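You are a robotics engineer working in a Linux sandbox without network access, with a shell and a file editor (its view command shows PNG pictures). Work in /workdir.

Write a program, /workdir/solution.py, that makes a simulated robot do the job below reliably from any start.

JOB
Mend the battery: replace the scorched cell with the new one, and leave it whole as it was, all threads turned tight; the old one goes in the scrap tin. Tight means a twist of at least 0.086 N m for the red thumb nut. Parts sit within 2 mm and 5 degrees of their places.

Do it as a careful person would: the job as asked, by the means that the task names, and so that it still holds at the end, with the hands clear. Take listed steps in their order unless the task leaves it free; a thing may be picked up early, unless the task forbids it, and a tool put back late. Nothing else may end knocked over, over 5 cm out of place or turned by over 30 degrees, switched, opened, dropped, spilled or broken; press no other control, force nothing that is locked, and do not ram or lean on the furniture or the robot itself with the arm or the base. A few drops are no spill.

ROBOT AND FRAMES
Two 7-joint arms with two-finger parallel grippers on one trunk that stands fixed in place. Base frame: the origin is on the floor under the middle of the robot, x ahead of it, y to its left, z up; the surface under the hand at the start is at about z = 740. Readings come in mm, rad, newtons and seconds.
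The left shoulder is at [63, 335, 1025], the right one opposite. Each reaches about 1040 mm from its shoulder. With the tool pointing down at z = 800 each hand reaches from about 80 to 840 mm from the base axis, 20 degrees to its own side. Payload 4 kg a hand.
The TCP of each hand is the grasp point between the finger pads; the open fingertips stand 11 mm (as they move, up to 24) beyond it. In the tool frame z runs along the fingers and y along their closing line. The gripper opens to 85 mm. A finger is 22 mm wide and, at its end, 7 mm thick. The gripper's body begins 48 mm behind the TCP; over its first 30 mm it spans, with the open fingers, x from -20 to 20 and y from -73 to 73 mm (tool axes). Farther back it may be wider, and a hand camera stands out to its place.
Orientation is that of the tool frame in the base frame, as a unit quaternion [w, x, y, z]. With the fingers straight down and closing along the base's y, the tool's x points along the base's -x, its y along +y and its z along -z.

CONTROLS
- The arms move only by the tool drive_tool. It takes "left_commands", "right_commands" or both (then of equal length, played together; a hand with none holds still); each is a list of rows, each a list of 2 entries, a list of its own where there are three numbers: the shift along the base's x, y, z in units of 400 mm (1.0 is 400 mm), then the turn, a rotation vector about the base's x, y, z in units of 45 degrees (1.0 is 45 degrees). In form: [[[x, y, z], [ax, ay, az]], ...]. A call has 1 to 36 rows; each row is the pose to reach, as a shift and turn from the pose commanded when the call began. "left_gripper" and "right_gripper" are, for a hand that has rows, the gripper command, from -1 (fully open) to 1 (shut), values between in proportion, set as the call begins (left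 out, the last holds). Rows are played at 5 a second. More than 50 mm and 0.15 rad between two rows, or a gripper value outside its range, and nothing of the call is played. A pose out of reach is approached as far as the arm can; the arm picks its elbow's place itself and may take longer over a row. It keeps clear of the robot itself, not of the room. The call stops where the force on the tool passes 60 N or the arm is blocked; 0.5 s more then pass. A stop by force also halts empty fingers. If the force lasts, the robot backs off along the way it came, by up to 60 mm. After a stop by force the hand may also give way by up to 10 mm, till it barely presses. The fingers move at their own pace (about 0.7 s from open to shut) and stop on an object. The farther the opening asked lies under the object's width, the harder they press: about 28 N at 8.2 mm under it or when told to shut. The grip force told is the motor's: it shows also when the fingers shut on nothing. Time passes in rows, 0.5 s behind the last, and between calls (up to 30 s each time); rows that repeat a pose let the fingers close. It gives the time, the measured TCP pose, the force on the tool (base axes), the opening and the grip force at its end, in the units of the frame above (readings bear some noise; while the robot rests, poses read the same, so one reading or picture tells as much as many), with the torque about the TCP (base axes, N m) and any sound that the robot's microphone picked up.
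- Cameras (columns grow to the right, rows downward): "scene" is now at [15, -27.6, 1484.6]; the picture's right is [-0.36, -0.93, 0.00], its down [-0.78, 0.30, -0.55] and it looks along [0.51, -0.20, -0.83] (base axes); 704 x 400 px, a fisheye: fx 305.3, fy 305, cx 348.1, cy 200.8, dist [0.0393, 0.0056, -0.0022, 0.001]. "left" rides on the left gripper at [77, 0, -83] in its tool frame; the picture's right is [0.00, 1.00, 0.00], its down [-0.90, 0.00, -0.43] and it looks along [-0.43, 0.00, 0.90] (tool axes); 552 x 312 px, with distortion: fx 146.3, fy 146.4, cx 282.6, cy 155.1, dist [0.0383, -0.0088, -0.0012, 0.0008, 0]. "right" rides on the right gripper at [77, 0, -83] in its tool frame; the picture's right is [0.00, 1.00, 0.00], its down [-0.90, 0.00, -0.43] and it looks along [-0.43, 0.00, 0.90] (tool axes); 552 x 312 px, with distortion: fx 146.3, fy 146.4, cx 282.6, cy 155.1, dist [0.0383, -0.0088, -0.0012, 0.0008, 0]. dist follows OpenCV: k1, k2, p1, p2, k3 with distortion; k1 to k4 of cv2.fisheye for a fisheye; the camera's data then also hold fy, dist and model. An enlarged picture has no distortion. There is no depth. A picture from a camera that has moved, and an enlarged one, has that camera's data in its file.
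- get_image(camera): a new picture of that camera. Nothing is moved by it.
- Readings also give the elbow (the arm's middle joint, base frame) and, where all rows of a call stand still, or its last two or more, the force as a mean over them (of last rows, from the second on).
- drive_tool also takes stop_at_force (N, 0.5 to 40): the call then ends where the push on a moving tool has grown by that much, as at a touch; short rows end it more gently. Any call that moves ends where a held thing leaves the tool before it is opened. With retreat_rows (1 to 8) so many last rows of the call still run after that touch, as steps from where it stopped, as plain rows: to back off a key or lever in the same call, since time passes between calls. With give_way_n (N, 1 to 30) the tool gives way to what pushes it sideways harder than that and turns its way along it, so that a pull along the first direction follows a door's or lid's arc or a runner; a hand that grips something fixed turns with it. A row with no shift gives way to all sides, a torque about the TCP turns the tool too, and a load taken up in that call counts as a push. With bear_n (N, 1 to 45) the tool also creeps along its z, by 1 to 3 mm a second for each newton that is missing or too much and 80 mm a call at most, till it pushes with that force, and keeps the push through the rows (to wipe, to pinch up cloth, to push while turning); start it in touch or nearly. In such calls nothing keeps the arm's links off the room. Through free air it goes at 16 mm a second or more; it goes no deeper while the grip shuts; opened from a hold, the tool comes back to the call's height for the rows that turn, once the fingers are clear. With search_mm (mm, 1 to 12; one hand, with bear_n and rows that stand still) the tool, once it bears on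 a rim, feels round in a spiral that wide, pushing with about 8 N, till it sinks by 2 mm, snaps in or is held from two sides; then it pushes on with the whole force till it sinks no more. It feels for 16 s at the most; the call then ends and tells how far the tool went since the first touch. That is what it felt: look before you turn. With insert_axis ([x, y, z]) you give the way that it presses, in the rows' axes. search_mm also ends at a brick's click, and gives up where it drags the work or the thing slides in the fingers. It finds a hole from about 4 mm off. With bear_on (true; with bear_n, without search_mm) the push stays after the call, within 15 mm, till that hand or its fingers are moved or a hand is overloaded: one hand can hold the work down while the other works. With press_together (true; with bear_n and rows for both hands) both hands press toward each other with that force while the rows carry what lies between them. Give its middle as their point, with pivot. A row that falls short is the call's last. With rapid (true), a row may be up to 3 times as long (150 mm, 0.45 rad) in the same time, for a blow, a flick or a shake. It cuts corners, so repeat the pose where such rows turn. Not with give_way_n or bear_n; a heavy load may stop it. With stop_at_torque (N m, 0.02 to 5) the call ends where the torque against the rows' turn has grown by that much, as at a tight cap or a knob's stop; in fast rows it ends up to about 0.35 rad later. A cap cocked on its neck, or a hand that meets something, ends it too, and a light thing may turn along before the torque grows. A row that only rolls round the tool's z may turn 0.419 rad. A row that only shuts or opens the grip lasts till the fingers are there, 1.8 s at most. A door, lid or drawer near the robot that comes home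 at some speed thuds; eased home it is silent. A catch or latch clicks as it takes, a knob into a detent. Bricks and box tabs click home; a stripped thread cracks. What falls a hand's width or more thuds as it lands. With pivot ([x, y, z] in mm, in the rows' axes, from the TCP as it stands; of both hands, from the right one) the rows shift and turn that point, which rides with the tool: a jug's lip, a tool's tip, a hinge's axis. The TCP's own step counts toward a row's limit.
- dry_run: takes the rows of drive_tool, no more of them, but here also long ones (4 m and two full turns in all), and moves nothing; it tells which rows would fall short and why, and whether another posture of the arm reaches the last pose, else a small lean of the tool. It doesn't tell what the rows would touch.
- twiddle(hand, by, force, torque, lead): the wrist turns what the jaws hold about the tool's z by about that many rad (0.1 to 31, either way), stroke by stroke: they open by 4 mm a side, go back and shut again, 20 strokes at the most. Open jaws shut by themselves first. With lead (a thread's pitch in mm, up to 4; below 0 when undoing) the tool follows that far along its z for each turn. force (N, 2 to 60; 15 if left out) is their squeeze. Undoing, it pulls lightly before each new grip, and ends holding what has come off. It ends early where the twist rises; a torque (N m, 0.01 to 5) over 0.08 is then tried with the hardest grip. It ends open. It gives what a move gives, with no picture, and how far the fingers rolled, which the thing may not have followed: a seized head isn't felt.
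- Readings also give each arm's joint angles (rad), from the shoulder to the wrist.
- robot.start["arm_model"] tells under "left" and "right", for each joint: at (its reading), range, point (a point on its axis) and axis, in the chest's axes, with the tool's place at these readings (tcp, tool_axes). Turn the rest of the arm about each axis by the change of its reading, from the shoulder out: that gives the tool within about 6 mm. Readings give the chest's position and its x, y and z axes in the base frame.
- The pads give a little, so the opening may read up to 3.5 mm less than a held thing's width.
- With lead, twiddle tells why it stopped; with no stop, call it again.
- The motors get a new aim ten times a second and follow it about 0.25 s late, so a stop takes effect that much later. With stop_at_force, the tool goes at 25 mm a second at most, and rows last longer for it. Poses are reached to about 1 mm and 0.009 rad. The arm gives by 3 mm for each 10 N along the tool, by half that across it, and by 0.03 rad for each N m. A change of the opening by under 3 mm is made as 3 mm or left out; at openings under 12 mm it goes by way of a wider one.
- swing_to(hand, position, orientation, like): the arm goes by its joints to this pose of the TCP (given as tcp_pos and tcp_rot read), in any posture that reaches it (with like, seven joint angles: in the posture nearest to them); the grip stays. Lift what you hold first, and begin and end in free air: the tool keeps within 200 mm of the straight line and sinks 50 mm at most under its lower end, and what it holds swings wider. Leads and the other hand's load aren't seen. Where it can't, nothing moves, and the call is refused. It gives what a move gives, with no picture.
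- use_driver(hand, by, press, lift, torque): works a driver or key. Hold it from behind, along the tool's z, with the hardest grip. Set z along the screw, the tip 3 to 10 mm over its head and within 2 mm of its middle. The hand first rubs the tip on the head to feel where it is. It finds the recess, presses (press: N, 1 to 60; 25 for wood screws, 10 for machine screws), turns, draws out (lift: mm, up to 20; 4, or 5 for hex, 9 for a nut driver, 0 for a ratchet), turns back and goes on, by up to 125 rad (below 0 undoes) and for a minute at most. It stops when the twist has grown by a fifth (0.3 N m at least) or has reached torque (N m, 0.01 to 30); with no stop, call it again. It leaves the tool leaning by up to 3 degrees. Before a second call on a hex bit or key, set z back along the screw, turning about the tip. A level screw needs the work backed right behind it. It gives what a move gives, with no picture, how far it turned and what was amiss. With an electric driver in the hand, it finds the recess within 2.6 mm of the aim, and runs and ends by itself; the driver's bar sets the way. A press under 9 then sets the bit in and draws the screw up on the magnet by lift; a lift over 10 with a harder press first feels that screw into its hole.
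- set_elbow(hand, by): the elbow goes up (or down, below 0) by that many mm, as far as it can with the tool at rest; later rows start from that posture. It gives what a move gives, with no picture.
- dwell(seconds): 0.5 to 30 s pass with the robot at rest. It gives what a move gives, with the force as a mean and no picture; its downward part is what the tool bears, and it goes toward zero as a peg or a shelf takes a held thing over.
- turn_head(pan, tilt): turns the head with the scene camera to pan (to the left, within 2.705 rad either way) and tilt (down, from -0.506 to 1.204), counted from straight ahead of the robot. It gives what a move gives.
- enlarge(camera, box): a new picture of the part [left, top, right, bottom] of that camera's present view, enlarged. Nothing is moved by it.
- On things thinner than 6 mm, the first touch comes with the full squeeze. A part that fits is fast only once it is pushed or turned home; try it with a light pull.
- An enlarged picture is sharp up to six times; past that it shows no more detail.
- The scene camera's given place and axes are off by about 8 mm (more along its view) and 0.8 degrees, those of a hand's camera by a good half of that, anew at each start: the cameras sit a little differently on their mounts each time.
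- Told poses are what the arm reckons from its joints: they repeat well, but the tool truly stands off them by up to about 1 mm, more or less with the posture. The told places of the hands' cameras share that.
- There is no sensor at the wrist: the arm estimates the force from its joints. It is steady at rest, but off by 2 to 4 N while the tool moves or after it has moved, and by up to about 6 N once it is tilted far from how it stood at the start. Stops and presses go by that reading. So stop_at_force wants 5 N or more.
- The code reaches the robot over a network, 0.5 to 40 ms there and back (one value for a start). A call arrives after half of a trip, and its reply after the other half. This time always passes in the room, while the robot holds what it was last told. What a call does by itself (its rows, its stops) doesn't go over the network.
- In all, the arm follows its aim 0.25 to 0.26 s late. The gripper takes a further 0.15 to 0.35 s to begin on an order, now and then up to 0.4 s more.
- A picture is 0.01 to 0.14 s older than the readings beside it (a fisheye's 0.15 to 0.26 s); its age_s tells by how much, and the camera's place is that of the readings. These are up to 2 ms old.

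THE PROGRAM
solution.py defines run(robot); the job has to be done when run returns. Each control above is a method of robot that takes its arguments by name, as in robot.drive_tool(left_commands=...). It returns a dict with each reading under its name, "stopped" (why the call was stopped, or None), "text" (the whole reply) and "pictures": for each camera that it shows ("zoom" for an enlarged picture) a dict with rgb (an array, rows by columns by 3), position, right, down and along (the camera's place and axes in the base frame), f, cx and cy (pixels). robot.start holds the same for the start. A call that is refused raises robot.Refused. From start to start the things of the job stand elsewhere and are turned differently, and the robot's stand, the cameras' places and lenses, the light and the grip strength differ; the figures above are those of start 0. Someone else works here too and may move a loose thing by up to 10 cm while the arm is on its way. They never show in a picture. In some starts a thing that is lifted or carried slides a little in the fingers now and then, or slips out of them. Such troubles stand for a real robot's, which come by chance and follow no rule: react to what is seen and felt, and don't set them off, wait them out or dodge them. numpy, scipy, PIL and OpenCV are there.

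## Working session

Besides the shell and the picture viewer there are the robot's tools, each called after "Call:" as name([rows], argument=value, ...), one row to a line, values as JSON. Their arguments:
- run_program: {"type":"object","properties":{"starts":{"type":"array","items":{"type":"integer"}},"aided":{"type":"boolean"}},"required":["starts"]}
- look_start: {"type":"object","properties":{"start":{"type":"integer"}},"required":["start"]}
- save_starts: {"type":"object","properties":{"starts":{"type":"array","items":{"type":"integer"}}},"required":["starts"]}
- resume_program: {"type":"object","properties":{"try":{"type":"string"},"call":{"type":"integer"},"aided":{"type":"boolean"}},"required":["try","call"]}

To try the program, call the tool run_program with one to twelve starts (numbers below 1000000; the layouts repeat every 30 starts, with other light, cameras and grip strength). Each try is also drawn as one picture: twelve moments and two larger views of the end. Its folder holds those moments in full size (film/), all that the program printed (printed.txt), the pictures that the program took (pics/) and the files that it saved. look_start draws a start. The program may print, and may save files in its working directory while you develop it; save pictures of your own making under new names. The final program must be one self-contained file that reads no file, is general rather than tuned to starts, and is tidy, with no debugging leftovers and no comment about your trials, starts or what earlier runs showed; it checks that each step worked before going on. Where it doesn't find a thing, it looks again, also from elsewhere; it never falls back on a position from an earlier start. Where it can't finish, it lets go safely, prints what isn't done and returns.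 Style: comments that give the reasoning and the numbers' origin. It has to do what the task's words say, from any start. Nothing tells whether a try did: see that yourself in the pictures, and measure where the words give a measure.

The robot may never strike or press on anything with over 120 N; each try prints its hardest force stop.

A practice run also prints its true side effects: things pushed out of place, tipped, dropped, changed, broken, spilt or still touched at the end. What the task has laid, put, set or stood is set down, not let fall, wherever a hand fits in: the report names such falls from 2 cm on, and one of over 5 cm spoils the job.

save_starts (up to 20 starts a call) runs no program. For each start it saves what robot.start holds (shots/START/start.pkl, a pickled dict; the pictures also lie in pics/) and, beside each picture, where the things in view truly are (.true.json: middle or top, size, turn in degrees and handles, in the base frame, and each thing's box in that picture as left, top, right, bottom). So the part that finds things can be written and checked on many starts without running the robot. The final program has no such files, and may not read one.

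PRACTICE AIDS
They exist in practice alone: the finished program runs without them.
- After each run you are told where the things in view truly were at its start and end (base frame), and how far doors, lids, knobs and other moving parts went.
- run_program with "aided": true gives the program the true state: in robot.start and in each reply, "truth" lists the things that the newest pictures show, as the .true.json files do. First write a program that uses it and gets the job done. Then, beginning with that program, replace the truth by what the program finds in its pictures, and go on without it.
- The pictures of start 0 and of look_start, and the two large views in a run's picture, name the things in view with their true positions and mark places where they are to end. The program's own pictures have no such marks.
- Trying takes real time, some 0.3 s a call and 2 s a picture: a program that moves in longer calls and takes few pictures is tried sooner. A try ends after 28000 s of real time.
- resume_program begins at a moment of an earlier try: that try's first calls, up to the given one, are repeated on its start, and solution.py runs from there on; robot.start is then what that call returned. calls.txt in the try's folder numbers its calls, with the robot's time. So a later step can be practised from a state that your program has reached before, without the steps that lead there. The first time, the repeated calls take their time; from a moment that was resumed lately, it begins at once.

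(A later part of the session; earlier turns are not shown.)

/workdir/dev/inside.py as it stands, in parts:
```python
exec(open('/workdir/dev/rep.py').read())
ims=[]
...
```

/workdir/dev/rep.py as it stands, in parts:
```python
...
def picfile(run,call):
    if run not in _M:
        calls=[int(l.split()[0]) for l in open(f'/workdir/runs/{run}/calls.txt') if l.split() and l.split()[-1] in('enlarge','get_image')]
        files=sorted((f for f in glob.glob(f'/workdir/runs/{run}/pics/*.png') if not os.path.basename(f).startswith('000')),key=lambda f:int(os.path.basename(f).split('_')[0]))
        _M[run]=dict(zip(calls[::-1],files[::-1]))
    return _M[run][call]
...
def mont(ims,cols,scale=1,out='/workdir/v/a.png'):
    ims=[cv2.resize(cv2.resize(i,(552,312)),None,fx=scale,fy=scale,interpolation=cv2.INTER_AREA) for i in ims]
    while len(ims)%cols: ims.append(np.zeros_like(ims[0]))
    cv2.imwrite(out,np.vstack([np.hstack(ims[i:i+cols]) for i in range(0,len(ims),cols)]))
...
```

View /workdir/v/a.png

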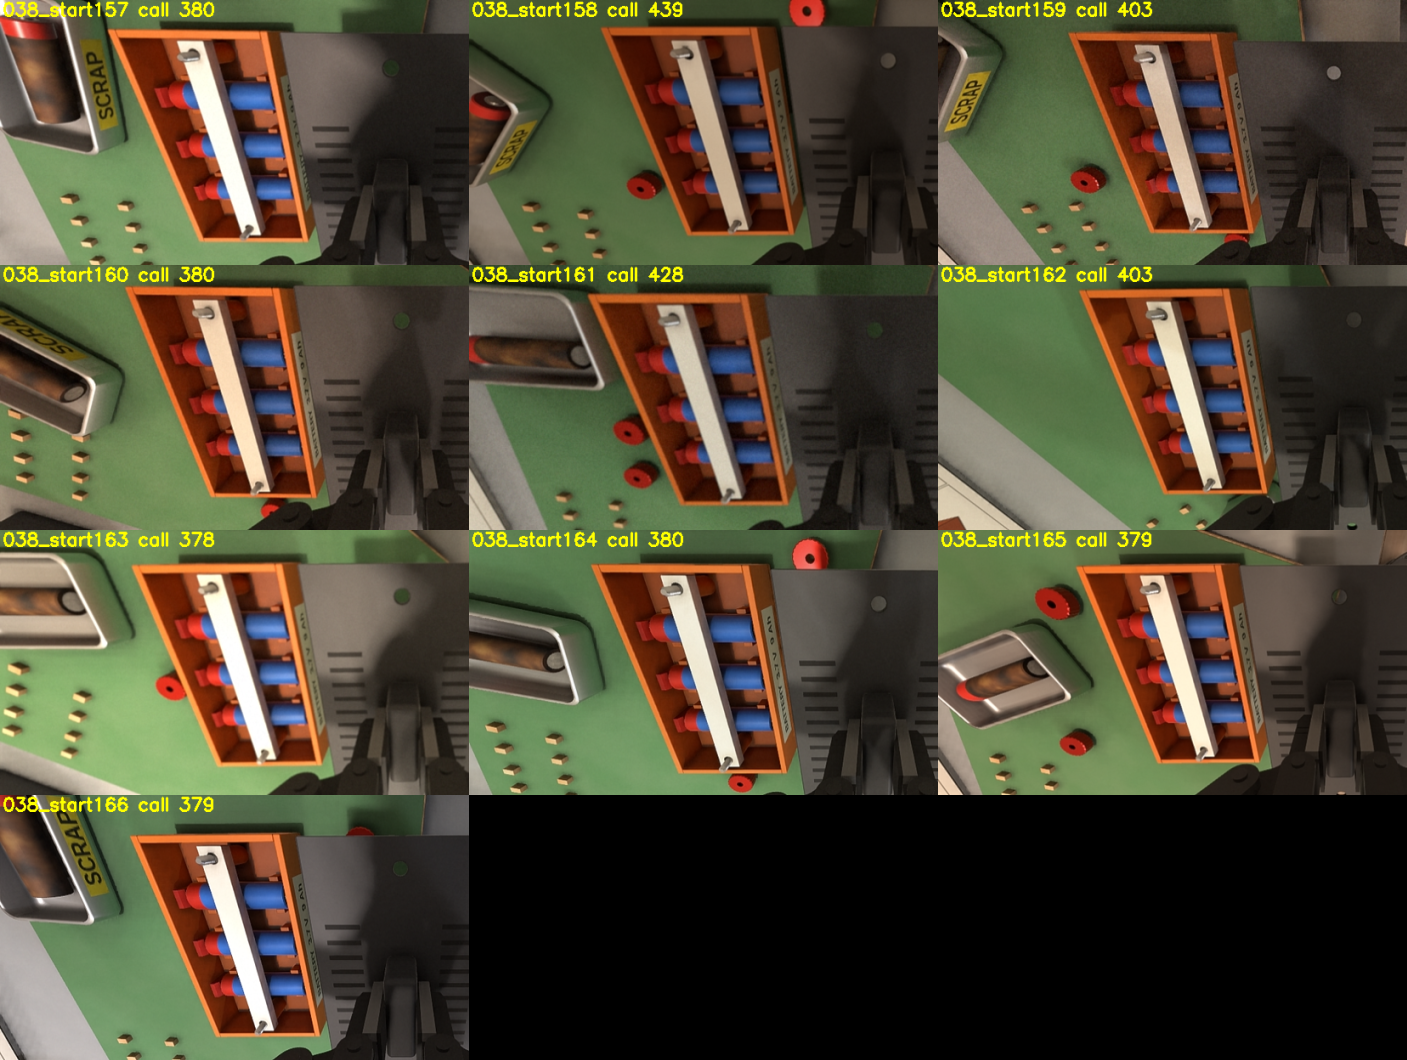

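```bash
cd /workdir && cat > dev/seq.py <<'P'
exec(open('/workdir/dev/rep.py').read())
run=sys.argv[1]; a,b=int(sys.argv[2]),int(sys.argv[3])
L=[l.split() for l in open(f'/workdir/runs/{run}/calls.txt') if l.split()]
ims=[]
for l in L:
    if l[-1]=='enlarge' and a<=int(l[0])<=b:
        im=cv2.resize(cv2.imread(picfile(run,int(l[0]))),(552,312)); cv2.putText(im,f'{run[4:]} call {l[0]} {l[1]}s',(3,18),cv2.FONT_HERSHEY_SIMPLEX,0.7,(0,255,255),2); ims.append(im)
mont(ims,int(sys.argv[4]) if len(sys.argv)>4 else 3,float(sys.argv[5]) if len(sys.argv)>5 else 0.7)
P
python3 dev/seq.py 038_start159 368 403; sed -n '368,403p' runs/038_start159/calls.txt | tr '\n' ';'
```

```text
368 645.1 s drive_tool;369 646.5 s drive_tool;370 647.9 s drive_tool;371 649.0 s drive_tool;372 650.0 s drive_tool;373 650.0 s enlarge;374 651.2 s drive_tool;375 651.2 s enlarge;376 654.8 s drive_tool;377 654.8 s enlarge;378 656.4 s drive_tool;379 659.5 s drive_tool;380 660.6 s drive_tool;381 661.5 s drive_tool;382 662.6 s drive_tool;383 664.1 s drive_tool;384 664.1 s enlarge;385 665.3 s drive_tool;386 665.3 s enlarge;387 666.4 s drive_tool;388 666.4 s enlarge;389 669.7 s drive_tool;390 669.7 s enlarge;391 671.5 s drive_tool;392 671.5 s enlarge;393 675.5 s drive_tool;394 675.5 s enlarge;395 677.0 s drive_tool;396 680.3 s drive_tool;397 682.1 s drive_tool;398 682.1 s enlarge;399 683.7 s drive_tool;400 686.4 s drive_tool;401 687.5 s drive_tool;402 690.7 s drive_tool;403 690.7 s enlarge;
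```

View /workdir/v/a.png

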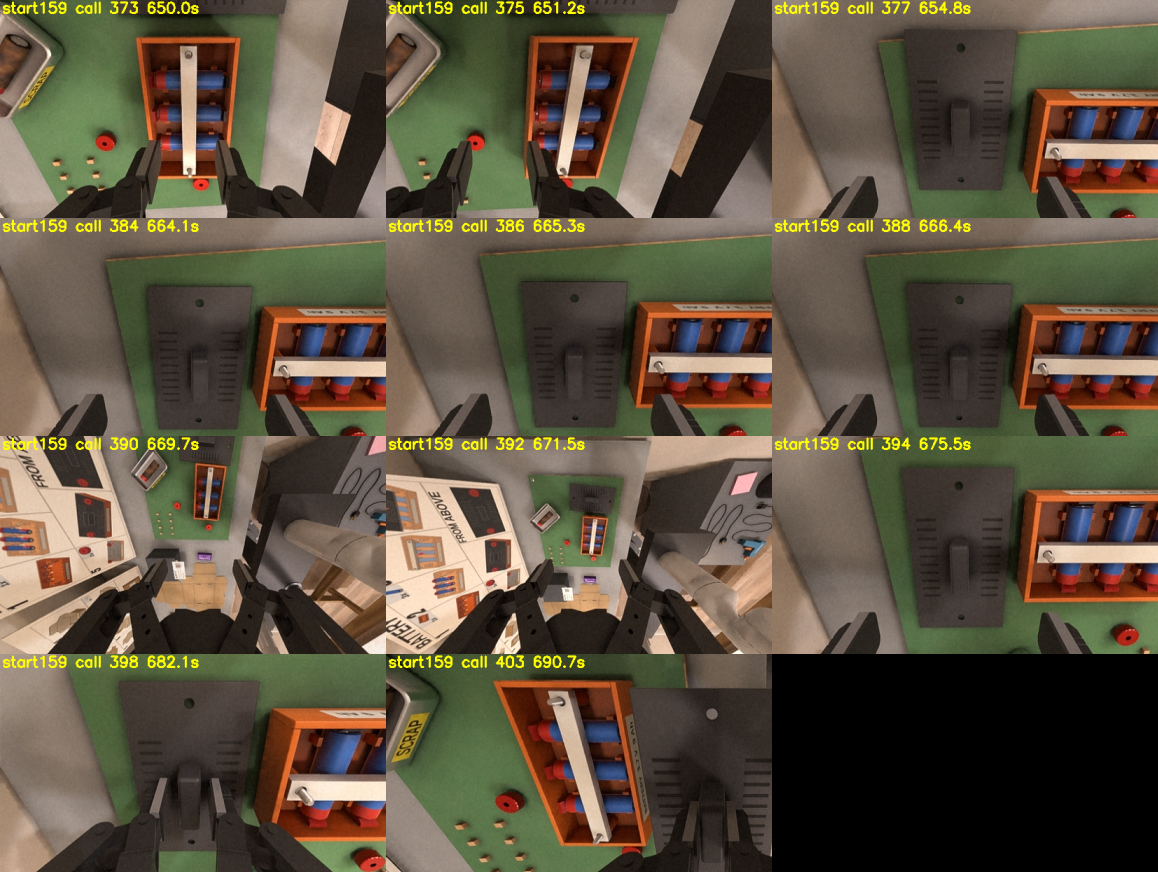

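Call:
run_program(starts=[167,168,169,170,171,172,173,174,175,176])

```text
start 167: the program ran to its end; ended at 1117 s after 554 calls; force stops 0; side effects: none; picture: runs/039_start167/film.png
truly, at the start (base frame, mm): battery case middle [495.0, -547.0, 772.0], turned -81.0 degrees; battery case lid middle [495.0, -547.0, 797.0], turned -81.0 degrees; cell middle [600.0, -539.0, 759.0], turned 2.0 degrees; red thumb nut middle [486.0, -485.0, 793.0], turned -81.0 degrees; red thumb nut middle [504.0, -608.0, 793.0], turned -81.0 degrees; scrap tin top [482.0, -364.0, 754.0], turned 32.0 degrees; mailer front wall middle [387.0, 0.0, 741.0], turned to 0.0 degrees (shut 90.0, open 0.0); mailer middle [475.0, 0.0, 741.0], turned -90.0 degrees; mailer right front ear middle [388.0, -110.0, 741.0], turned to -0.0 degrees (shut 90.0, open 0.0); mailer left front ear middle [388.0, 110.0, 741.0], turned to -0.0 degrees (shut 90.0, open 0.0); mailer right outer wall middle [475.0, -120.0, 741.0], turned to -0.0 degrees (shut 90.0, open 0.0); mailer left outer wall middle [475.0, 120.0, 741.0], turned to -0.0 degrees (shut 90.0, open 0.0); mailer right wall top middle [475.0, -155.0, 741.0], turned to 0.0 degrees (shut 90.0, open 0.0); mailer back wall middle [563.0, 0.0, 741.0], turned to -0.0 degrees (shut 90.0, open 0.0); mailer left wall top middle [475.0, 155.0, 741.0], turned to 0.0 degrees (shut 90.0, open 0.0); mailer right inner wall middle [475.0, -189.0, 741.0], turned to 0.0 degrees (shut 90.0, open 0.0)
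truly, at the end (base frame, mm): battery case middle [482.0, -546.0, 772.0], turned -81.0 degrees; battery case lid middle [482.0, -546.0, 797.0], turned -80.0 degrees; cell middle [482.0, -546.0, 765.0], turned -80.0 degrees; red thumb nut middle [472.0, -485.0, 793.0], turned 66.0 degrees; red thumb nut middle [492.0, -608.0, 793.0], turned 82.0 degrees; scorched cell middle [481.0, -364.0, 763.0], turned -59.0 degrees; scrap tin top [481.0, -363.0, 754.0], turned 31.0 degrees; green kit board middle [549.0, -499.0, 748.0], turned -89.0 degrees; scrap tin middle [481.0, -363.0, 761.0], turned 31.0 degrees; mailer left front ear middle [388.0, 110.0, 741.0], turned to -0.0 degrees (shut 90.0, open 0.0); label middle [575.0, -240.0, 816.0], turned -90.0 degrees; mailer front wall middle [387.0, 0.0, 741.0], turned to 0.0 degrees (shut 90.0, open 0.0); mailer left outer wall middle [475.0, 120.0, 741.0], turned to -0.0 degrees (shut 90.0, open 0.0); mailer left wall top middle [475.0, 155.0, 741.0], turned to 0.0 degrees (shut 90.0, open 0.0); mailer left inner wall middle [475.0, 189.0, 741.0], turned to 0.0 degrees (shut 90.0, open 0.0); battery leaflet middle [837.0, -453.0, 873.0], turned -92.0 degrees
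truly, parts that move: mailer front wall turns from 90 (shut) to 0 (open) degrees: 0 at the start, 0 to 0 on the way, 0 at the end; mailer right front ear turns from 90 (shut) to 0 (open) degrees: -0 at the start, -0 to -0 on the way, -0 at the end; mailer left front ear turns from 90 (shut) to 0 (open) degrees: -0 at the start, -0 to -0 on the way, -0 at the end; mailer right outer wall turns from 90 (shut) to 0 (open) degrees: -0 at the start, -0 to -0 on the way, -0 at the end; mailer left outer wall turns from 90 (shut) to 0 (open) degrees: -0 at the start, -0 to -0 on the way, -0 at the end; mailer right wall top turns from 90 (shut) to 0 (open) degrees: 0 at the start, 0 to 0 on the way, 0 at the end; mailer back wall turns from 90 (shut) to 0 (open) degrees: -0 at the start, -0 to -0 on the way, -0 at the end; mailer left wall top turns from 90 (shut) to 0 (open) degrees: 0 at the start, 0 to 0 on the way, 0 at the end
The battery is mended.

start 168: the program ran to its end; ended at 1126 s after 555 calls; force stops 0; side effects: none; picture: runs/039_start168/film.png
truly, at the start (base frame, mm): battery case middle [454.0, -508.0, 772.0], turned -79.0 degrees; battery case lid middle [454.0, -508.0, 797.0], turned -79.0 degrees; cell middle [654.0, -397.0, 754.0], turned 141.0 degrees; red thumb nut middle [443.0, -447.0, 793.0], turned -79.0 degrees; red thumb nut middle [466.0, -569.0, 793.0], turned -79.0 degrees; scrap tin top [575.0, -586.0, 754.0], turned -93.0 degrees; mailer right front ear middle [338.0, -60.0, 741.0], turned to -0.0 degrees (shut 90.0, open 0.0); mailer right outer wall middle [425.0, -70.0, 741.0], turned to -0.0 degrees (shut 90.0, open 0.0); mailer right wall top middle [425.0, -105.0, 741.0], turned to 0.0 degrees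 (shut 90.0, open 0.0); mailer front wall middle [337.0, 50.0, 741.0], turned to 0.0 degrees (shut 90.0, open 0.0); mailer middle [425.0, 50.0, 741.0], turned -90.0 degrees; mailer right inner wall middle [425.0, -139.0, 741.0], turned to 0.0 degrees (shut 90.0, open 0.0); label middle [525.0, -190.0, 816.0], turned -90.0 degrees; mailer right back ear middle [512.0, -60.0, 741.0], turned to 0.0 degrees (shut 90.0, open 0.0); microcontroller middle [425.0, -212.0, 748.0], turned -4.0 degrees; mailer back wall middle [513.0, 50.0, 741.0], turned to -0.0 degrees (shut 90.0, open 0.0)
truly, at the end (base frame, mm): battery case middle [465.0, -502.0, 772.0], turned -84.0 degrees; battery case lid middle [464.0, -502.0, 797.0], turned -84.0 degrees; cell middle [465.0, -502.0, 765.0], turned -84.0 degrees; red thumb nut middle [458.0, -441.0, 793.0], turned 94.0 degrees; red thumb nut middle [471.0, -564.0, 793.0], turned 56.0 degrees; scorched cell middle [576.0, -587.0, 763.0], turned 180.0 degrees; scrap tin top [575.0, -586.0, 754.0], turned -92.0 degrees; green kit board middle [480.0, -482.0, 748.0], turned -93.0 degrees; scrap tin middle [575.0, -586.0, 761.0], turned -92.0 degrees; mailer front wall middle [337.0, 50.0, 741.0], turned to 0.0 degrees (shut 90.0, open 0.0); mailer middle [425.0, 50.0, 741.0], turned -90.0 degrees; mailer left front ear middle [338.0, 160.0, 741.0], turned to -0.0 degrees (shut 90.0, open 0.0); mailer left outer wall middle [425.0, 170.0, 741.0], turned to -0.0 degrees (shut 90.0, open 0.0); mailer left wall top middle [425.0, 205.0, 741.0], turned to 0.0 degrees (shut 90.0, open 0.0); mailer back wall middle [513.0, 50.0, 741.0], turned to -0.0 degrees (shut 90.0, open 0.0); mailer left inner wall middle [425.0, 239.0, 741.0], turned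 to 0.0 degrees (shut 90.0, open 0.0)
truly, parts that move: mailer right front ear turns from 90 (shut) to 0 (open) degrees: -0 at the start, -0 to -0 on the way, -0 at the end; mailer right outer wall turns from 90 (shut) to 0 (open) degrees: -0 at the start, -0 to -0 on the way, -0 at the end; mailer right wall top turns from 90 (shut) to 0 (open) degrees: 0 at the start, 0 to 0 on the way, 0 at the end; mailer front wall turns from 90 (shut) to 0 (open) degrees: 0 at the start, 0 to 0 on the way, 0 at the end; mailer right inner wall turns from 90 (shut) to 0 (open) degrees: 0 at the start, 0 to 0 on the way, 0 at the end; mailer right back ear turns from 90 (shut) to 0 (open) degrees: 0 at the start, 0 to 0 on the way, 0 at the end; mailer back wall turns from 90 (shut) to 0 (open) degrees: -0 at the start, -0 to -0 on the way, -0 at the end; mailer left front ear turns from 90 (shut) to 0 (open) degrees: -0 at the start, -0 to -0 on the way, -0 at the end
The battery is mended.

start 169: the program ran to its end; ended at 1123 s after 552 calls; force stops 0; side effects: none; picture: runs/039_start169/film.png
truly, at the start (base frame, mm): battery case middle [389.0, -516.0, 772.0], turned -63.0 degrees; battery case lid middle [389.0, -516.0, 797.0], turned -63.0 degrees; cell middle [498.0, -559.0, 759.0], turned -177.0 degrees; red thumb nut middle [361.0, -461.0, 793.0], turned -63.0 degrees; red thumb nut middle [418.0, -571.0, 793.0], turned -63.0 degrees; scrap tin top [587.0, -515.0, 754.0], turned -117.0 degrees; green kit board middle [449.0, -493.0, 748.0], turned -81.0 degrees; mailer right front ear middle [338.0, -60.0, 741.0], turned to -0.0 degrees (shut 90.0, open 0.0); mailer right outer wall middle [425.0, -70.0, 741.0], turned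 to -0.0 degrees (shut 90.0, open 0.0); label middle [525.0, -190.0, 816.0], turned -90.0 degrees; mailer right wall top middle [425.0, -105.0, 741.0], turned to 0.0 degrees (shut 90.0, open 0.0); mailer right inner wall middle [425.0, -139.0, 741.0], turned to 0.0 degrees (shut 90.0, open 0.0); mailer front wall middle [337.0, 50.0, 741.0], turned to 0.0 degrees (shut 90.0, open 0.0); mailer middle [425.0, 50.0, 741.0], turned -90.0 degrees; mailer right back ear middle [512.0, -60.0, 741.0], turned to 0.0 degrees (shut 90.0, open 0.0); microcontroller middle [425.0, -212.0, 748.0], turned -4.0 degrees
truly, at the end (base frame, mm): battery case middle [389.0, -524.0, 772.0], turned -66.0 degrees; battery case lid middle [390.0, -523.0, 797.0], turned -66.0 degrees; cell middle [389.0, -524.0, 765.0], turned -65.0 degrees; red thumb nut middle [364.0, -467.0, 793.0], turned 91.0 degrees; red thumb nut middle [415.0, -580.0, 793.0], turned 83.0 degrees; scorched cell middle [589.0, -519.0, 763.0], turned 153.0 degrees; scrap tin top [588.0, -515.0, 754.0], turned -117.0 degrees; green kit board middle [449.0, -494.0, 748.0], turned -81.0 degrees; scrap tin middle [588.0, -515.0, 761.0], turned -117.0 degrees; mailer front wall middle [337.0, 50.0, 741.0], turned to 0.0 degrees (shut 90.0, open 0.0); mailer left front ear middle [338.0, 160.0, 741.0], turned to -0.0 degrees (shut 90.0, open 0.0); mailer middle [425.0, 50.0, 741.0], turned -90.0 degrees; mailer left outer wall middle [425.0, 170.0, 741.0], turned to -0.0 degrees (shut 90.0, open 0.0); mailer left wall top middle [425.0, 205.0, 741.0], turned to 0.0 degrees (shut 90.0, open 0.0); mailer back wall middle [513.0, 50.0, 741.0], turned to -0.0 degrees (shut 90.0, open 0.0); mailer left inner wall middle [425.0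, 239.0, 741.0], turned to 0.0 degrees (shut 90.0, open 0.0)
truly, parts that move: mailer right front ear turns from 90 (shut) to 0 (open) degrees: -0 at the start, -0 to -0 on the way, -0 at the end; mailer right outer wall turns from 90 (shut) to 0 (open) degrees: -0 at the start, -0 to -0 on the way, -0 at the end; mailer right wall top turns from 90 (shut) to 0 (open) degrees: 0 at the start, 0 to 0 on the way, 0 at the end; mailer right inner wall turns from 90 (shut) to 0 (open) degrees: 0 at the start, 0 to 0 on the way, 0 at the end; mailer front wall turns from 90 (shut) to 0 (open) degrees: 0 at the start, 0 to 0 on the way, 0 at the end; mailer right back ear turns from 90 (shut) to 0 (open) degrees: 0 at the start, 0 to 0 on the way, 0 at the end; mailer left front ear turns from 90 (shut) to 0 (open) degrees: -0 at the start, -0 to -0 on the way, -0 at the end; mailer left outer wall turns from 90 (shut) to 0 (open) degrees: -0 at the start, -0 to -0 on the way, -0 at the end
The battery is mended.

start 170: the program ran to its end; ended at 1149 s after 574 calls; force stops 0; side effects: none; picture: runs/039_start170/film.png
truly, at the start (base frame, mm): battery case middle [430.0, -407.0, 772.0], turned -95.0 degrees; battery case lid middle [430.0, -407.0, 797.0], turned -95.0 degrees; cell middle [449.0, -602.0, 759.0], turned 34.0 degrees; red thumb nut middle [436.0, -345.0, 793.0], turned -95.0 degrees; red thumb nut middle [425.0, -469.0, 793.0], turned -95.0 degrees; scrap tin top [592.0, -448.0, 754.0], turned 119.0 degrees; mailer right front ear middle [338.0, -60.0, 741.0], turned to -0.0 degrees (shut 90.0, open 0.0); mailer right outer wall middle [425.0, -70.0, 741.0], turned to -0.0 degrees (shut 90.0, open 0.0); mailer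 right wall top middle [425.0, -105.0, 741.0], turned to 0.0 degrees (shut 90.0, open 0.0); mailer front wall middle [337.0, 50.0, 741.0], turned to 0.0 degrees (shut 90.0, open 0.0); mailer middle [425.0, 50.0, 741.0], turned -90.0 degrees; mailer right inner wall middle [425.0, -139.0, 741.0], turned to 0.0 degrees (shut 90.0, open 0.0); label middle [525.0, -190.0, 816.0], turned -90.0 degrees; mailer right back ear middle [512.0, -60.0, 741.0], turned to 0.0 degrees (shut 90.0, open 0.0); mailer back wall middle [513.0, 50.0, 741.0], turned to -0.0 degrees (shut 90.0, open 0.0); microcontroller middle [425.0, -212.0, 748.0], turned -4.0 degrees
truly, at the end (base frame, mm): battery case middle [421.0, -392.0, 772.0], turned -94.0 degrees; battery case lid middle [421.0, -392.0, 797.0], turned -94.0 degrees; cell middle [421.0, -392.0, 765.0], turned -94.0 degrees; red thumb nut middle [426.0, -330.0, 793.0], turned 56.0 degrees; red thumb nut middle [417.0, -454.0, 793.0], turned 66.0 degrees; scorched cell middle [591.0, -448.0, 763.0], turned -151.0 degrees; scrap tin top [591.0, -448.0, 754.0], turned 119.0 degrees; green kit board middle [471.0, -451.0, 748.0], turned -91.0 degrees; scrap tin middle [591.0, -448.0, 761.0], turned 119.0 degrees; mailer front wall middle [337.0, 50.0, 741.0], turned to 0.0 degrees (shut 90.0, open 0.0); mailer left front ear middle [338.0, 160.0, 741.0], turned to -0.0 degrees (shut 90.0, open 0.0); mailer middle [425.0, 50.0, 741.0], turned -90.0 degrees; mailer left outer wall middle [425.0, 170.0, 741.0], turned to -0.0 degrees (shut 90.0, open 0.0); label middle [525.0, -190.0, 816.0], turned -90.0 degrees; mailer left wall top middle [425.0, 205.0, 741.0], turned to 0.0 degrees (shut 90.0, open 0.0); battery leaflet middle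 [766.0, -425.0, 873.0], turned -89.0 degrees
truly, parts that move: mailer right front ear turns from 90 (shut) to 0 (open) degrees: -0 at the start, -0 to -0 on the way, -0 at the end; mailer right outer wall turns from 90 (shut) to 0 (open) degrees: -0 at the start, -0 to -0 on the way, -0 at the end; mailer right wall top turns from 90 (shut) to 0 (open) degrees: 0 at the start, 0 to 0 on the way, 0 at the end; mailer front wall turns from 90 (shut) to 0 (open) degrees: 0 at the start, 0 to 0 on the way, 0 at the end; mailer right inner wall turns from 90 (shut) to 0 (open) degrees: 0 at the start, 0 to 0 on the way, 0 at the end; mailer right back ear turns from 90 (shut) to 0 (open) degrees: 0 at the start, 0 to 0 on the way, 0 at the end; mailer back wall turns from 90 (shut) to 0 (open) degrees: -0 at the start, -0 to -0 on the way, -0 at the end; mailer left front ear turns from 90 (shut) to 0 (open) degrees: -0 at the start, -0 to -0 on the way, -0 at the end
The battery is mended.

start 171: the program ran to its end; ended at 1266 s after 624 calls; force stops 0; side effects: none; picture: runs/039_start171/film.png
truly, at the start (base frame, mm): battery case middle [431.0, -534.0, 772.0], turned -82.0 degrees; battery case lid middle [431.0, -534.0, 797.0], turned -82.0 degrees; cell middle [419.0, -401.0, 759.0], turned 72.0 degrees; red thumb nut middle [422.0, -473.0, 793.0], turned -82.0 degrees; red thumb nut middle [440.0, -595.0, 793.0], turned -82.0 degrees; scrap tin top [592.0, -481.0, 754.0], turned -147.0 degrees; mailer right front ear middle [338.0, -60.0, 741.0], turned to -0.0 degrees (shut 90.0, open 0.0); mailer right outer wall middle [425.0, -70.0, 741.0], turned to -0.0 degrees (shut 90.0, open 0.0); mailer right wall top middle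 [425.0, -105.0, 741.0], turned to 0.0 degrees (shut 90.0, open 0.0); mailer front wall middle [337.0, 50.0, 741.0], turned to 0.0 degrees (shut 90.0, open 0.0); mailer middle [425.0, 50.0, 741.0], turned -90.0 degrees; label middle [525.0, -190.0, 816.0], turned -90.0 degrees; mailer right inner wall middle [425.0, -139.0, 741.0], turned to 0.0 degrees (shut 90.0, open 0.0); mailer right back ear middle [512.0, -60.0, 741.0], turned to 0.0 degrees (shut 90.0, open 0.0); mailer back wall middle [513.0, 50.0, 741.0], turned to -0.0 degrees (shut 90.0, open 0.0); microcontroller middle [425.0, -212.0, 748.0], turned -4.0 degrees
truly, at the end (base frame, mm): battery case middle [430.0, -528.0, 772.0], turned -83.0 degrees; battery case lid middle [431.0, -527.0, 797.0], turned -83.0 degrees; cell middle [430.0, -528.0, 765.0], turned -83.0 degrees; red thumb nut middle [422.0, -467.0, 793.0], turned 66.0 degrees; red thumb nut middle [438.0, -590.0, 793.0], turned 53.0 degrees; scorched cell middle [593.0, -482.0, 763.0], turned -57.0 degrees; scrap tin top [592.0, -481.0, 754.0], turned -147.0 degrees; green kit board middle [462.0, -467.0, 748.0], turned -97.0 degrees; scrap tin middle [592.0, -481.0, 761.0], turned -147.0 degrees; mailer front wall middle [337.0, 50.0, 741.0], turned to 0.0 degrees (shut 90.0, open 0.0); mailer middle [425.0, 50.0, 741.0], turned -90.0 degrees; mailer left front ear middle [338.0, 160.0, 741.0], turned to -0.0 degrees (shut 90.0, open 0.0); mailer left outer wall middle [425.0, 170.0, 741.0], turned to -0.0 degrees (shut 90.0, open 0.0); mailer left wall top middle [425.0, 205.0, 741.0], turned to 0.0 degrees (shut 90.0, open 0.0); label middle [525.0, -190.0, 816.0], turned -90.0 degrees; mailer back wall middle [513.0, 50.0, 741.0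], turned to -0.0 degrees (shut 90.0, open 0.0)
truly, parts that move: mailer right front ear turns from 90 (shut) to 0 (open) degrees: -0 at the start, -0 to -0 on the way, -0 at the end; mailer right outer wall turns from 90 (shut) to 0 (open) degrees: -0 at the start, -0 to -0 on the way, -0 at the end; mailer right wall top turns from 90 (shut) to 0 (open) degrees: 0 at the start, 0 to 0 on the way, 0 at the end; mailer front wall turns from 90 (shut) to 0 (open) degrees: 0 at the start, 0 to 0 on the way, 0 at the end; mailer right inner wall turns from 90 (shut) to 0 (open) degrees: 0 at the start, 0 to 0 on the way, 0 at the end; mailer right back ear turns from 90 (shut) to 0 (open) degrees: 0 at the start, 0 to 0 on the way, 0 at the end; mailer back wall turns from 90 (shut) to 0 (open) degrees: -0 at the start, -0 to -0 on the way, -0 at the end; mailer left front ear turns from 90 (shut) to 0 (open) degrees: -0 at the start, -0 to -0 on the way, -0 at the end
fit the new cell: the new cell does not sit in its clips, or lies the wrong way round
The battery is mended.

start 172: the program ran to its end; ended at 1114 s after 555 calls; force stops 0; side effects: none; picture: runs/039_start172/film.png
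truly, at the start (base frame, mm): battery case middle [450.0, -403.0, 772.0], turned -56.0 degrees; battery case lid middle [450.0, -403.0, 797.0], turned -56.0 degrees; cell middle [693.0, -316.0, 749.0], turned 27.0 degrees; red thumb nut middle [415.0, -352.0, 793.0], turned -56.0 degrees; red thumb nut middle [484.0, -455.0, 793.0], turned -56.0 degrees; scrap tin top [594.0, -453.0, 754.0], turned -95.0 degrees; mailer right front ear middle [338.0, -60.0, 741.0], turned to -0.0 degrees (shut 90.0, open 0.0); mailer right outer wall middle [425.0, -70.0, 741.0], turned to -0.0 degrees (shut 90.0, open 0.0); mailer front wall middle [337.0, 50.0, 741.0], turned to 0.0 degrees (shut 90.0, open 0.0); mailer middle [425.0, 50.0, 741.0], turned -90.0 degrees; mailer right wall top middle [425.0, -105.0, 741.0], turned to 0.0 degrees (shut 90.0, open 0.0); mailer right inner wall middle [425.0, -139.0, 741.0], turned to 0.0 degrees (shut 90.0, open 0.0); label middle [525.0, -190.0, 816.0], turned -90.0 degrees; mailer right back ear middle [512.0, -60.0, 741.0], turned to 0.0 degrees (shut 90.0, open 0.0); mailer back wall middle [513.0, 50.0, 741.0], turned to -0.0 degrees (shut 90.0, open 0.0); mailer left front ear middle [338.0, 160.0, 741.0], turned to -0.0 degrees (shut 90.0, open 0.0)
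truly, at the end (base frame, mm): battery case middle [452.0, -397.0, 772.0], turned -56.0 degrees; battery case lid middle [452.0, -396.0, 797.0], turned -56.0 degrees; red thumb nut middle [417.0, -346.0, 793.0], turned 115.0 degrees; red thumb nut middle [487.0, -448.0, 793.0], turned 102.0 degrees; scorched cell middle [578.0, -452.0, 763.0], turned -4.0 degrees; scrap tin top [594.0, -453.0, 754.0], turned -95.0 degrees; green kit board middle [477.0, -458.0, 748.0], turned -93.0 degrees; scrap tin middle [594.0, -453.0, 761.0], turned -95.0 degrees; mailer front wall middle [337.0, 50.0, 741.0], turned to 0.0 degrees (shut 90.0, open 0.0); mailer left front ear middle [338.0, 160.0, 741.0], turned to -0.0 degrees (shut 90.0, open 0.0); mailer middle [425.0, 50.0, 741.0], turned -90.0 degrees; mailer left outer wall middle [425.0, 170.0, 741.0], turned to -0.0 degrees (shut 90.0, open 0.0); mailer left wall top middle [425.0, 205.0, 741.0], turned to 0.0 degrees (shut 90.0, open 0.0); label middle [525.0, -190.0, 816.0], turned -90.0 degrees; mailer back wall middle [513.0, 50.0, 741.0], turned to -0.0 degrees (shut 90.0, open 0.0); mailer left inner wall middle [425.0, 239.0, 741.0], turned to 0.0 degrees (shut 90.0, open 0.0)
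truly, parts that move: mailer right front ear turns from 90 (shut) to 0 (open) degrees: -0 at the start, -0 to -0 on the way, -0 at the end; mailer right outer wall turns from 90 (shut) to 0 (open) degrees: -0 at the start, -0 to -0 on the way, -0 at the end; mailer front wall turns from 90 (shut) to 0 (open) degrees: 0 at the start, 0 to 0 on the way, 0 at the end; mailer right wall top turns from 90 (shut) to 0 (open) degrees: 0 at the start, 0 to 0 on the way, 0 at the end; mailer right inner wall turns from 90 (shut) to 0 (open) degrees: 0 at the start, 0 to 0 on the way, 0 at the end; mailer right back ear turns from 90 (shut) to 0 (open) degrees: 0 at the start, 0 to 0 on the way, 0 at the end; mailer back wall turns from 90 (shut) to 0 (open) degrees: -0 at the start, -0 to -0 on the way, -0 at the end; mailer left front ear turns from 90 (shut) to 0 (open) degrees: -0 at the start, -0 to -0 on the way, -0 at the end
The battery is mended.

start 173: the program ran to its end; ended at 831 s after 515 calls; force stops 0; side effects: none; picture: runs/039_start173/film.png
truly, at the start (base frame, mm): battery case middle [410.0, -428.0, 772.0], turned -141.0 degrees; battery case lid middle [410.0, -428.0, 797.0], turned -141.0 degrees; cell middle [360.0, -565.0, 759.0], turned -43.0 degrees; red thumb nut middle [459.0, -389.0, 793.0], turned -141.0 degrees; red thumb nut middle [362.0, -467.0, 793.0], turned -141.0 degrees; scrap tin top [439.0, -626.0, 754.0], turned -111.0 degrees; scrap tin middle [439.0, -626.0, 761.0], turned -111.0 degrees; green kit board middle [442.0, -509.0, 748.0], turned -96.0 degrees; mailer front wall middle [337.0, 0.0, 741.0], turned to 0.0 degrees (shut 90.0, open 0.0); mailer middle [425.0, 0.0, 741.0], turned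 -90.0 degrees; mailer right front ear middle [338.0, -110.0, 741.0], turned to -0.0 degrees (shut 90.0, open 0.0); mailer right outer wall middle [425.0, -120.0, 741.0], turned to -0.0 degrees (shut 90.0, open 0.0); mailer right wall top middle [425.0, -155.0, 741.0], turned to 0.0 degrees (shut 90.0, open 0.0); mailer back wall middle [513.0, 0.0, 741.0], turned to -0.0 degrees (shut 90.0, open 0.0); mailer left front ear middle [338.0, 110.0, 741.0], turned to -0.0 degrees (shut 90.0, open 0.0); mailer left outer wall middle [425.0, 120.0, 741.0], turned to -0.0 degrees (shut 90.0, open 0.0)
truly, at the end (base frame, mm): battery case middle [366.0, -599.0, 784.0], turned 152.0 degrees; white clamp bar middle [518.0, -428.0, 759.0], turned -65.0 degrees; battery case lid middle [498.0, -526.0, 764.0], turned -50.0 degrees; cell middle [399.0, -616.0, 783.0], turned 152.0 degrees; cell middle [426.0, -406.0, 759.0], turned 2.0 degrees; cell middle [336.0, -583.0, 771.0], turned 152.0 degrees; red thumb nut middle [355.0, -354.0, 756.0], turned -68.0 degrees; red thumb nut middle [330.0, -513.0, 756.0], turned -108.0 degrees; scorched cell middle [451.0, -630.0, 763.0], turned -21.0 degrees; scrap tin top [439.0, -626.0, 754.0], turned -111.0 degrees; green kit board middle [442.0, -510.0, 748.0], turned -96.0 degrees; scrap tin middle [439.0, -626.0, 761.0], turned -111.0 degrees; mailer left front ear middle [338.0, 110.0, 741.0], turned to -0.0 degrees (shut 90.0, open 0.0); mailer left outer wall middle [425.0, 120.0, 741.0], turned to -0.0 degrees (shut 90.0, open 0.0); mailer left wall top middle [425.0, 155.0, 741.0], turned to 0.0 degrees (shut 90.0, open 0.0); mailer left inner wall middle [425.0, 189.0, 741.0], turned to 0.0 degrees (shut 90.0, open 0.0)
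truly, parts that move: mailer front wall turns from 90 (shut) to 0 (open) degrees: 0 at the start, 0 to 0 on the way, 0 at the end; mailer right front ear turns from 90 (shut) to 0 (open) degrees: -0 at the start, -0 to -0 on the way, -0 at the end; mailer right outer wall turns from 90 (shut) to 0 (open) degrees: -0 at the start, -0 to -0 on the way, -0 at the end; mailer right wall top turns from 90 (shut) to 0 (open) degrees: 0 at the start, 0 to 0 on the way, 0 at the end; mailer back wall turns from 90 (shut) to 0 (open) degrees: -0 at the start, -0 to -0 on the way, -0 at the end; mailer left front ear turns from 90 (shut) to 0 (open) degrees: -0 at the start, -0 to -0 on the way, -0 at the end; mailer left outer wall turns from 90 (shut) to 0 (open) degrees: -0 at the start, -0 to -0 on the way, -0 at the end; mailer left wall top turns from 90 (shut) to 0 (open) degrees: 0 at the start, 0 to 0 on the way, 0 at the end
fit the new cell: the new cell does not sit in its clips, or lies the wrong way round
fit the new cell: the new cell does not go into its clips
fit the new cell: the new cell does not go into its clips
fit the new cell: something is in the fingers' way
fit the new cell: the new cell does not go into its clips
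Not done: fit the new cell; put on the clamp bar; put on the lid; screw on the left nut; screw on the right nut; leave the battery in its place; take the hands clear

start 174: the program ran to its end; ended at 1126 s after 554 calls; force stops 0; side effects: none; picture: runs/039_start174/film.png
truly, at the start (base frame, mm): battery case middle [429.0, -412.0, 772.0], turned -65.0 degrees; battery case lid middle [429.0, -412.0, 797.0], turned -65.0 degrees; cell middle [586.0, -438.0, 759.0], turned 163.0 degrees; red thumb nut middle [403.0, -356.0, 793.0], turned -65.0 degrees; red thumb nut middle [454.0, -469.0, 793.0], turned -65.0 degrees; scrap tin top [492.0, -560.0, 754.0], turned 152.0 degrees; scrap tin middle [492.0, -560.0, 761.0], turned 152.0 degrees; green kit board middle [461.0, -469.0, 748.0], turned -81.0 degrees; label middle [525.0, -190.0, 816.0], turned -90.0 degrees; mailer right back ear middle [512.0, -60.0, 741.0], turned to 0.0 degrees (shut 90.0, open 0.0); label feeder middle [586.0, -190.0, 777.0], turned -90.0 degrees; mailer right lid wing middle [600.0, -50.0, 741.0], turned to 0.0 degrees (shut 90.0, open 0.0); mailer back wall middle [513.0, 50.0, 741.0], turned to -0.0 degrees (shut 90.0, open 0.0); mailer lid middle [599.0, 50.0, 741.0], turned to -0.0 degrees (shut 90.0, open 0.0); battery leaflet middle [787.0, -479.0, 873.0], turned -96.0 degrees; mailer right outer wall middle [425.0, -70.0, 741.0], turned to -0.0 degrees (shut 90.0, open 0.0)
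truly, at the end (base frame, mm): battery case middle [418.0, -415.0, 772.0], turned -63.0 degrees; battery case lid middle [418.0, -416.0, 797.0], turned -63.0 degrees; cell middle [418.0, -415.0, 765.0], turned -63.0 degrees; red thumb nut middle [390.0, -360.0, 793.0], turned 110.0 degrees; red thumb nut middle [445.0, -471.0, 793.0], turned 98.0 degrees; scorched cell middle [492.0, -562.0, 763.0], turned -117.0 degrees; scrap tin top [491.0, -561.0, 754.0], turned 153.0 degrees; green kit board middle [461.0, -469.0, 748.0], turned -81.0 degrees; scrap tin middle [491.0, -561.0, 761.0], turned 153.0 degrees; mailer front wall middle [337.0, 50.0, 741.0], turned to 0.0 degrees (shut 90.0, open 0.0); mailer left front ear middle [338.0, 160.0, 741.0], turned to -0.0 degrees (shut 90.0, open 0.0); mailer middle [425.0, 50.0, 741.0], turned -90.0 degrees; mailer left outer wall middle [425.0, 170.0, 741.0], turned to -0.0 degrees (shut 90.0, open 0.0); mailer left wall top middle [425.0, 205.0, 741.0], turned to 0.0 degrees (shut 90.0, open 0.0); mailer back wall middle [513.0, 50.0, 741.0], turned to -0.0 degrees (shut 90.0, open 0.0); mailer left inner wall middle [425.0, 239.0, 741.0], turned to 0.0 degrees (shut 90.0, open 0.0)
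truly, parts that move: mailer right back ear turns from 90 (shut) to 0 (open) degrees: 0 at the start, 0 to 0 on the way, 0 at the end; mailer right lid wing turns from 90 (shut) to 0 (open) degrees: 0 at the start, 0 to 0 on the way, 0 at the end; mailer back wall turns from 90 (shut) to 0 (open) degrees: -0 at the start, -0 to -0 on the way, -0 at the end; mailer lid turns from 90 (shut) to 0 (open) degrees: -0 at the start, -0 to -0 on the way, -0 at the end; mailer right outer wall turns from 90 (shut) to 0 (open) degrees: -0 at the start, -0 to -0 on the way, -0 at the end; mailer front wall turns from 90 (shut) to 0 (open) degrees: 0 at the start, 0 to 0 on the way, 0 at the end; mailer left front ear turns from 90 (shut) to 0 (open) degrees: -0 at the start, -0 to -0 on the way, -0 at the end; mailer left outer wall turns from 90 (shut) to 0 (open) degrees: -0 at the start, -0 to -0 on the way, -0 at the end
The battery is mended.

start 175: the program ran to its end; ended at 1135 s after 557 calls; force stops 0; side effects: none; picture: runs/039_start175/film.png
truly, at the start (base frame, mm): battery case middle [400.0, -446.0, 772.0], turned -64.0 degrees; battery case lid middle [400.0, -446.0, 797.0], turned -64.0 degrees; cell middle [566.0, -313.0, 759.0], turned 6.0 degrees; red thumb nut middle [373.0, -390.0, 793.0], turned -64.0 degrees; red thumb nut middle [427.0, -502.0, 793.0], turned -64.0 degrees; scrap tin top [527.0, -504.0, 754.0], turned -89.0 degrees; label middle [475.0, -140.0, 816.0], turned -90.0 degrees; label feeder middle [536.0, -140.0, 777.0], turned -90.0 degrees; mailer right back ear middle [462.0, -10.0, 741.0], turned to 0.0 degrees (shut 90.0, open 0.0); mailer right wall top middle [375.0, -55.0, 741.0], turned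 to 0.0 degrees (shut 90.0, open 0.0); mailer right inner wall middle [375.0, -89.0, 741.0], turned to 0.0 degrees (shut 90.0, open 0.0); mailer right outer wall middle [375.0, -20.0, 741.0], turned to -0.0 degrees (shut 90.0, open 0.0); scrap tin middle [527.0, -504.0, 761.0], turned -89.0 degrees; microcontroller middle [375.0, -162.0, 748.0], turned -4.0 degrees; mailer right lid wing middle [550.0, 0.0, 741.0], turned to 0.0 degrees (shut 90.0, open 0.0); mailer back wall middle [463.0, 100.0, 741.0], turned to -0.0 degrees (shut 90.0, open 0.0)
truly, at the end (base frame, mm): battery case middle [396.0, -434.0, 772.0], turned -65.0 degrees; battery case lid middle [396.0, -433.0, 797.0], turned -65.0 degrees; cell middle [396.0, -434.0, 765.0], turned -65.0 degrees; red thumb nut middle [370.0, -378.0, 793.0], turned 77.0 degrees; red thumb nut middle [422.0, -491.0, 793.0], turned 94.0 degrees; scorched cell middle [510.0, -504.0, 763.0], turned 1.0 degrees; scrap tin top [526.0, -503.0, 754.0], turned -89.0 degrees; green kit board middle [425.0, -405.0, 748.0], turned -89.0 degrees; scrap tin middle [526.0, -503.0, 761.0], turned -89.0 degrees; mailer middle [375.0, 100.0, 741.0], turned -90.0 degrees; mailer back wall middle [463.0, 100.0, 741.0], turned to -0.0 degrees (shut 90.0, open 0.0); mailer front wall middle [287.0, 100.0, 741.0], turned to 0.0 degrees (shut 90.0, open 0.0); battery leaflet middle [702.0, -438.0, 873.0], turned -92.0 degrees; label middle [475.0, -140.0, 816.0], turned -90.0 degrees; mailer right outer wall middle [375.0, -20.0, 741.0], turned to -0.0 degrees (shut 90.0, open 0.0); mailer left outer wall middle [375.0, 220.0, 741.0], turned to -0.0 degrees (shut 90.0, open 0.0)
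truly, parts that move: mailer right back ear turns from 90 (shut) to 0 (open) degrees: 0 at the start, 0 to 0 on the way, 0 at the end; mailer right wall top turns from 90 (shut) to 0 (open) degrees: 0 at the start, 0 to 0 on the way, 0 at the end; mailer right inner wall turns from 90 (shut) to 0 (open) degrees: 0 at the start, 0 to 0 on the way, 0 at the end; mailer right outer wall turns from 90 (shut) to 0 (open) degrees: -0 at the start, -0 to -0 on the way, -0 at the end; mailer right lid wing turns from 90 (shut) to 0 (open) degrees: 0 at the start, 0 to 0 on the way, 0 at the end; mailer back wall turns from 90 (shut) to 0 (open) degrees: -0 at the start, -0 to -0 on the way, -0 at the end; mailer front wall turns from 90 (shut) to 0 (open) degrees: 0 at the start, 0 to 0 on the way, 0 at the end; mailer left outer wall turns from 90 (shut) to 0 (open) degrees: -0 at the start, -0 to -0 on the way, -0 at the end
The battery is mended.

start 176: the program ran to its end; ended at 1156 s after 575 calls; force stops 0; side effects: none; picture: runs/039_start176/film.png
truly, at the start (base frame, mm): battery case middle [397.0, -331.0, 772.0], turned -86.0 degrees; battery case lid middle [397.0, -331.0, 797.0], turned -86.0 degrees; cell middle [495.0, -364.0, 759.0], turned 79.0 degrees; red thumb nut middle [392.0, -270.0, 793.0], turned -86.0 degrees; red thumb nut middle [402.0, -393.0, 793.0], turned -86.0 degrees; scrap tin top [465.0, -514.0, 754.0], turned -115.0 degrees; scrap tin middle [465.0, -514.0, 761.0], turned -115.0 degrees; label middle [475.0, -140.0, 816.0], turned -90.0 degrees; green kit board middle [432.0, -410.0, 748.0], turned -93.0 degrees; label feeder middle [536.0, -140.0, 777.0], turned -90.0 degrees; mailer right back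 ear middle [462.0, -10.0, 741.0], turned to 0.0 degrees (shut 90.0, open 0.0); mailer right wall top middle [375.0, -55.0, 741.0], turned to 0.0 degrees (shut 90.0, open 0.0); mailer right inner wall middle [375.0, -89.0, 741.0], turned to 0.0 degrees (shut 90.0, open 0.0); mailer right outer wall middle [375.0, -20.0, 741.0], turned to -0.0 degrees (shut 90.0, open 0.0); microcontroller middle [375.0, -162.0, 748.0], turned -4.0 degrees; mailer right lid wing middle [550.0, 0.0, 741.0], turned to 0.0 degrees (shut 90.0, open 0.0)
truly, at the end (base frame, mm): battery case middle [405.0, -309.0, 772.0], turned -81.0 degrees; battery case lid middle [405.0, -309.0, 797.0], turned -81.0 degrees; cell middle [405.0, -309.0, 765.0], turned -81.0 degrees; red thumb nut middle [396.0, -247.0, 793.0], turned 39.0 degrees; red thumb nut middle [415.0, -370.0, 793.0], turned 49.0 degrees; scorched cell middle [462.0, -510.0, 763.0], turned 155.0 degrees; scrap tin top [466.0, -514.0, 754.0], turned -115.0 degrees; green kit board middle [432.0, -410.0, 748.0], turned -93.0 degrees; scrap tin middle [466.0, -514.0, 761.0], turned -115.0 degrees; mailer middle [375.0, 100.0, 741.0], turned -90.0 degrees; mailer back wall middle [463.0, 100.0, 741.0], turned to -0.0 degrees (shut 90.0, open 0.0); mailer front wall middle [287.0, 100.0, 741.0], turned to 0.0 degrees (shut 90.0, open 0.0); label middle [475.0, -140.0, 816.0], turned -90.0 degrees; mailer right outer wall middle [375.0, -20.0, 741.0], turned to -0.0 degrees (shut 90.0, open 0.0); mailer left outer wall middle [375.0, 220.0, 741.0], turned to -0.0 degrees (shut 90.0, open 0.0); mailer right back ear middle [462.0, -10.0, 741.0], turned to 0.0 degrees (shut 90.0, open 0.0)
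truly, parts that move: mailer right back ear turns from 90 (shut) to 0 (open) degrees: 0 at the start, 0 to 0 on the way, 0 at the end; mailer right wall top turns from 90 (shut) to 0 (open) degrees: 0 at the start, 0 to 0 on the way, 0 at the end; mailer right inner wall turns from 90 (shut) to 0 (open) degrees: 0 at the start, 0 to 0 on the way, 0 at the end; mailer right outer wall turns from 90 (shut) to 0 (open) degrees: -0 at the start, -0 to -0 on the way, -0 at the end; mailer right lid wing turns from 90 (shut) to 0 (open) degrees: 0 at the start, 0 to 0 on the way, 0 at the end; mailer back wall turns from 90 (shut) to 0 (open) degrees: -0 at the start, -0 to -0 on the way, -0 at the end; mailer front wall turns from 90 (shut) to 0 (open) degrees: 0 at the start, 0 to 0 on the way, 0 at the end; mailer left outer wall turns from 90 (shut) to 0 (open) degrees: -0 at the start, -0 to -0 on the way, -0 at the end
The battery is mended.
```

```bash
cd /workdir && python3 dev/seq.py 039_start173 290 420 4 0.62; grep -n "swing" runs/039_start173/calls.txt; grep -n swing runs/039_start171/calls.txt
```

```text
274:274 470.2 s swing_to
288:288 499.7 s swing_to
358:358 608.0 s swing_to
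372:372 639.0 s swing_to
276:276 481.5 s swing_to
291:291 514.0 s swing_to
348:348 621.5 s swing_to
364:364 654.5 s swing_to
```

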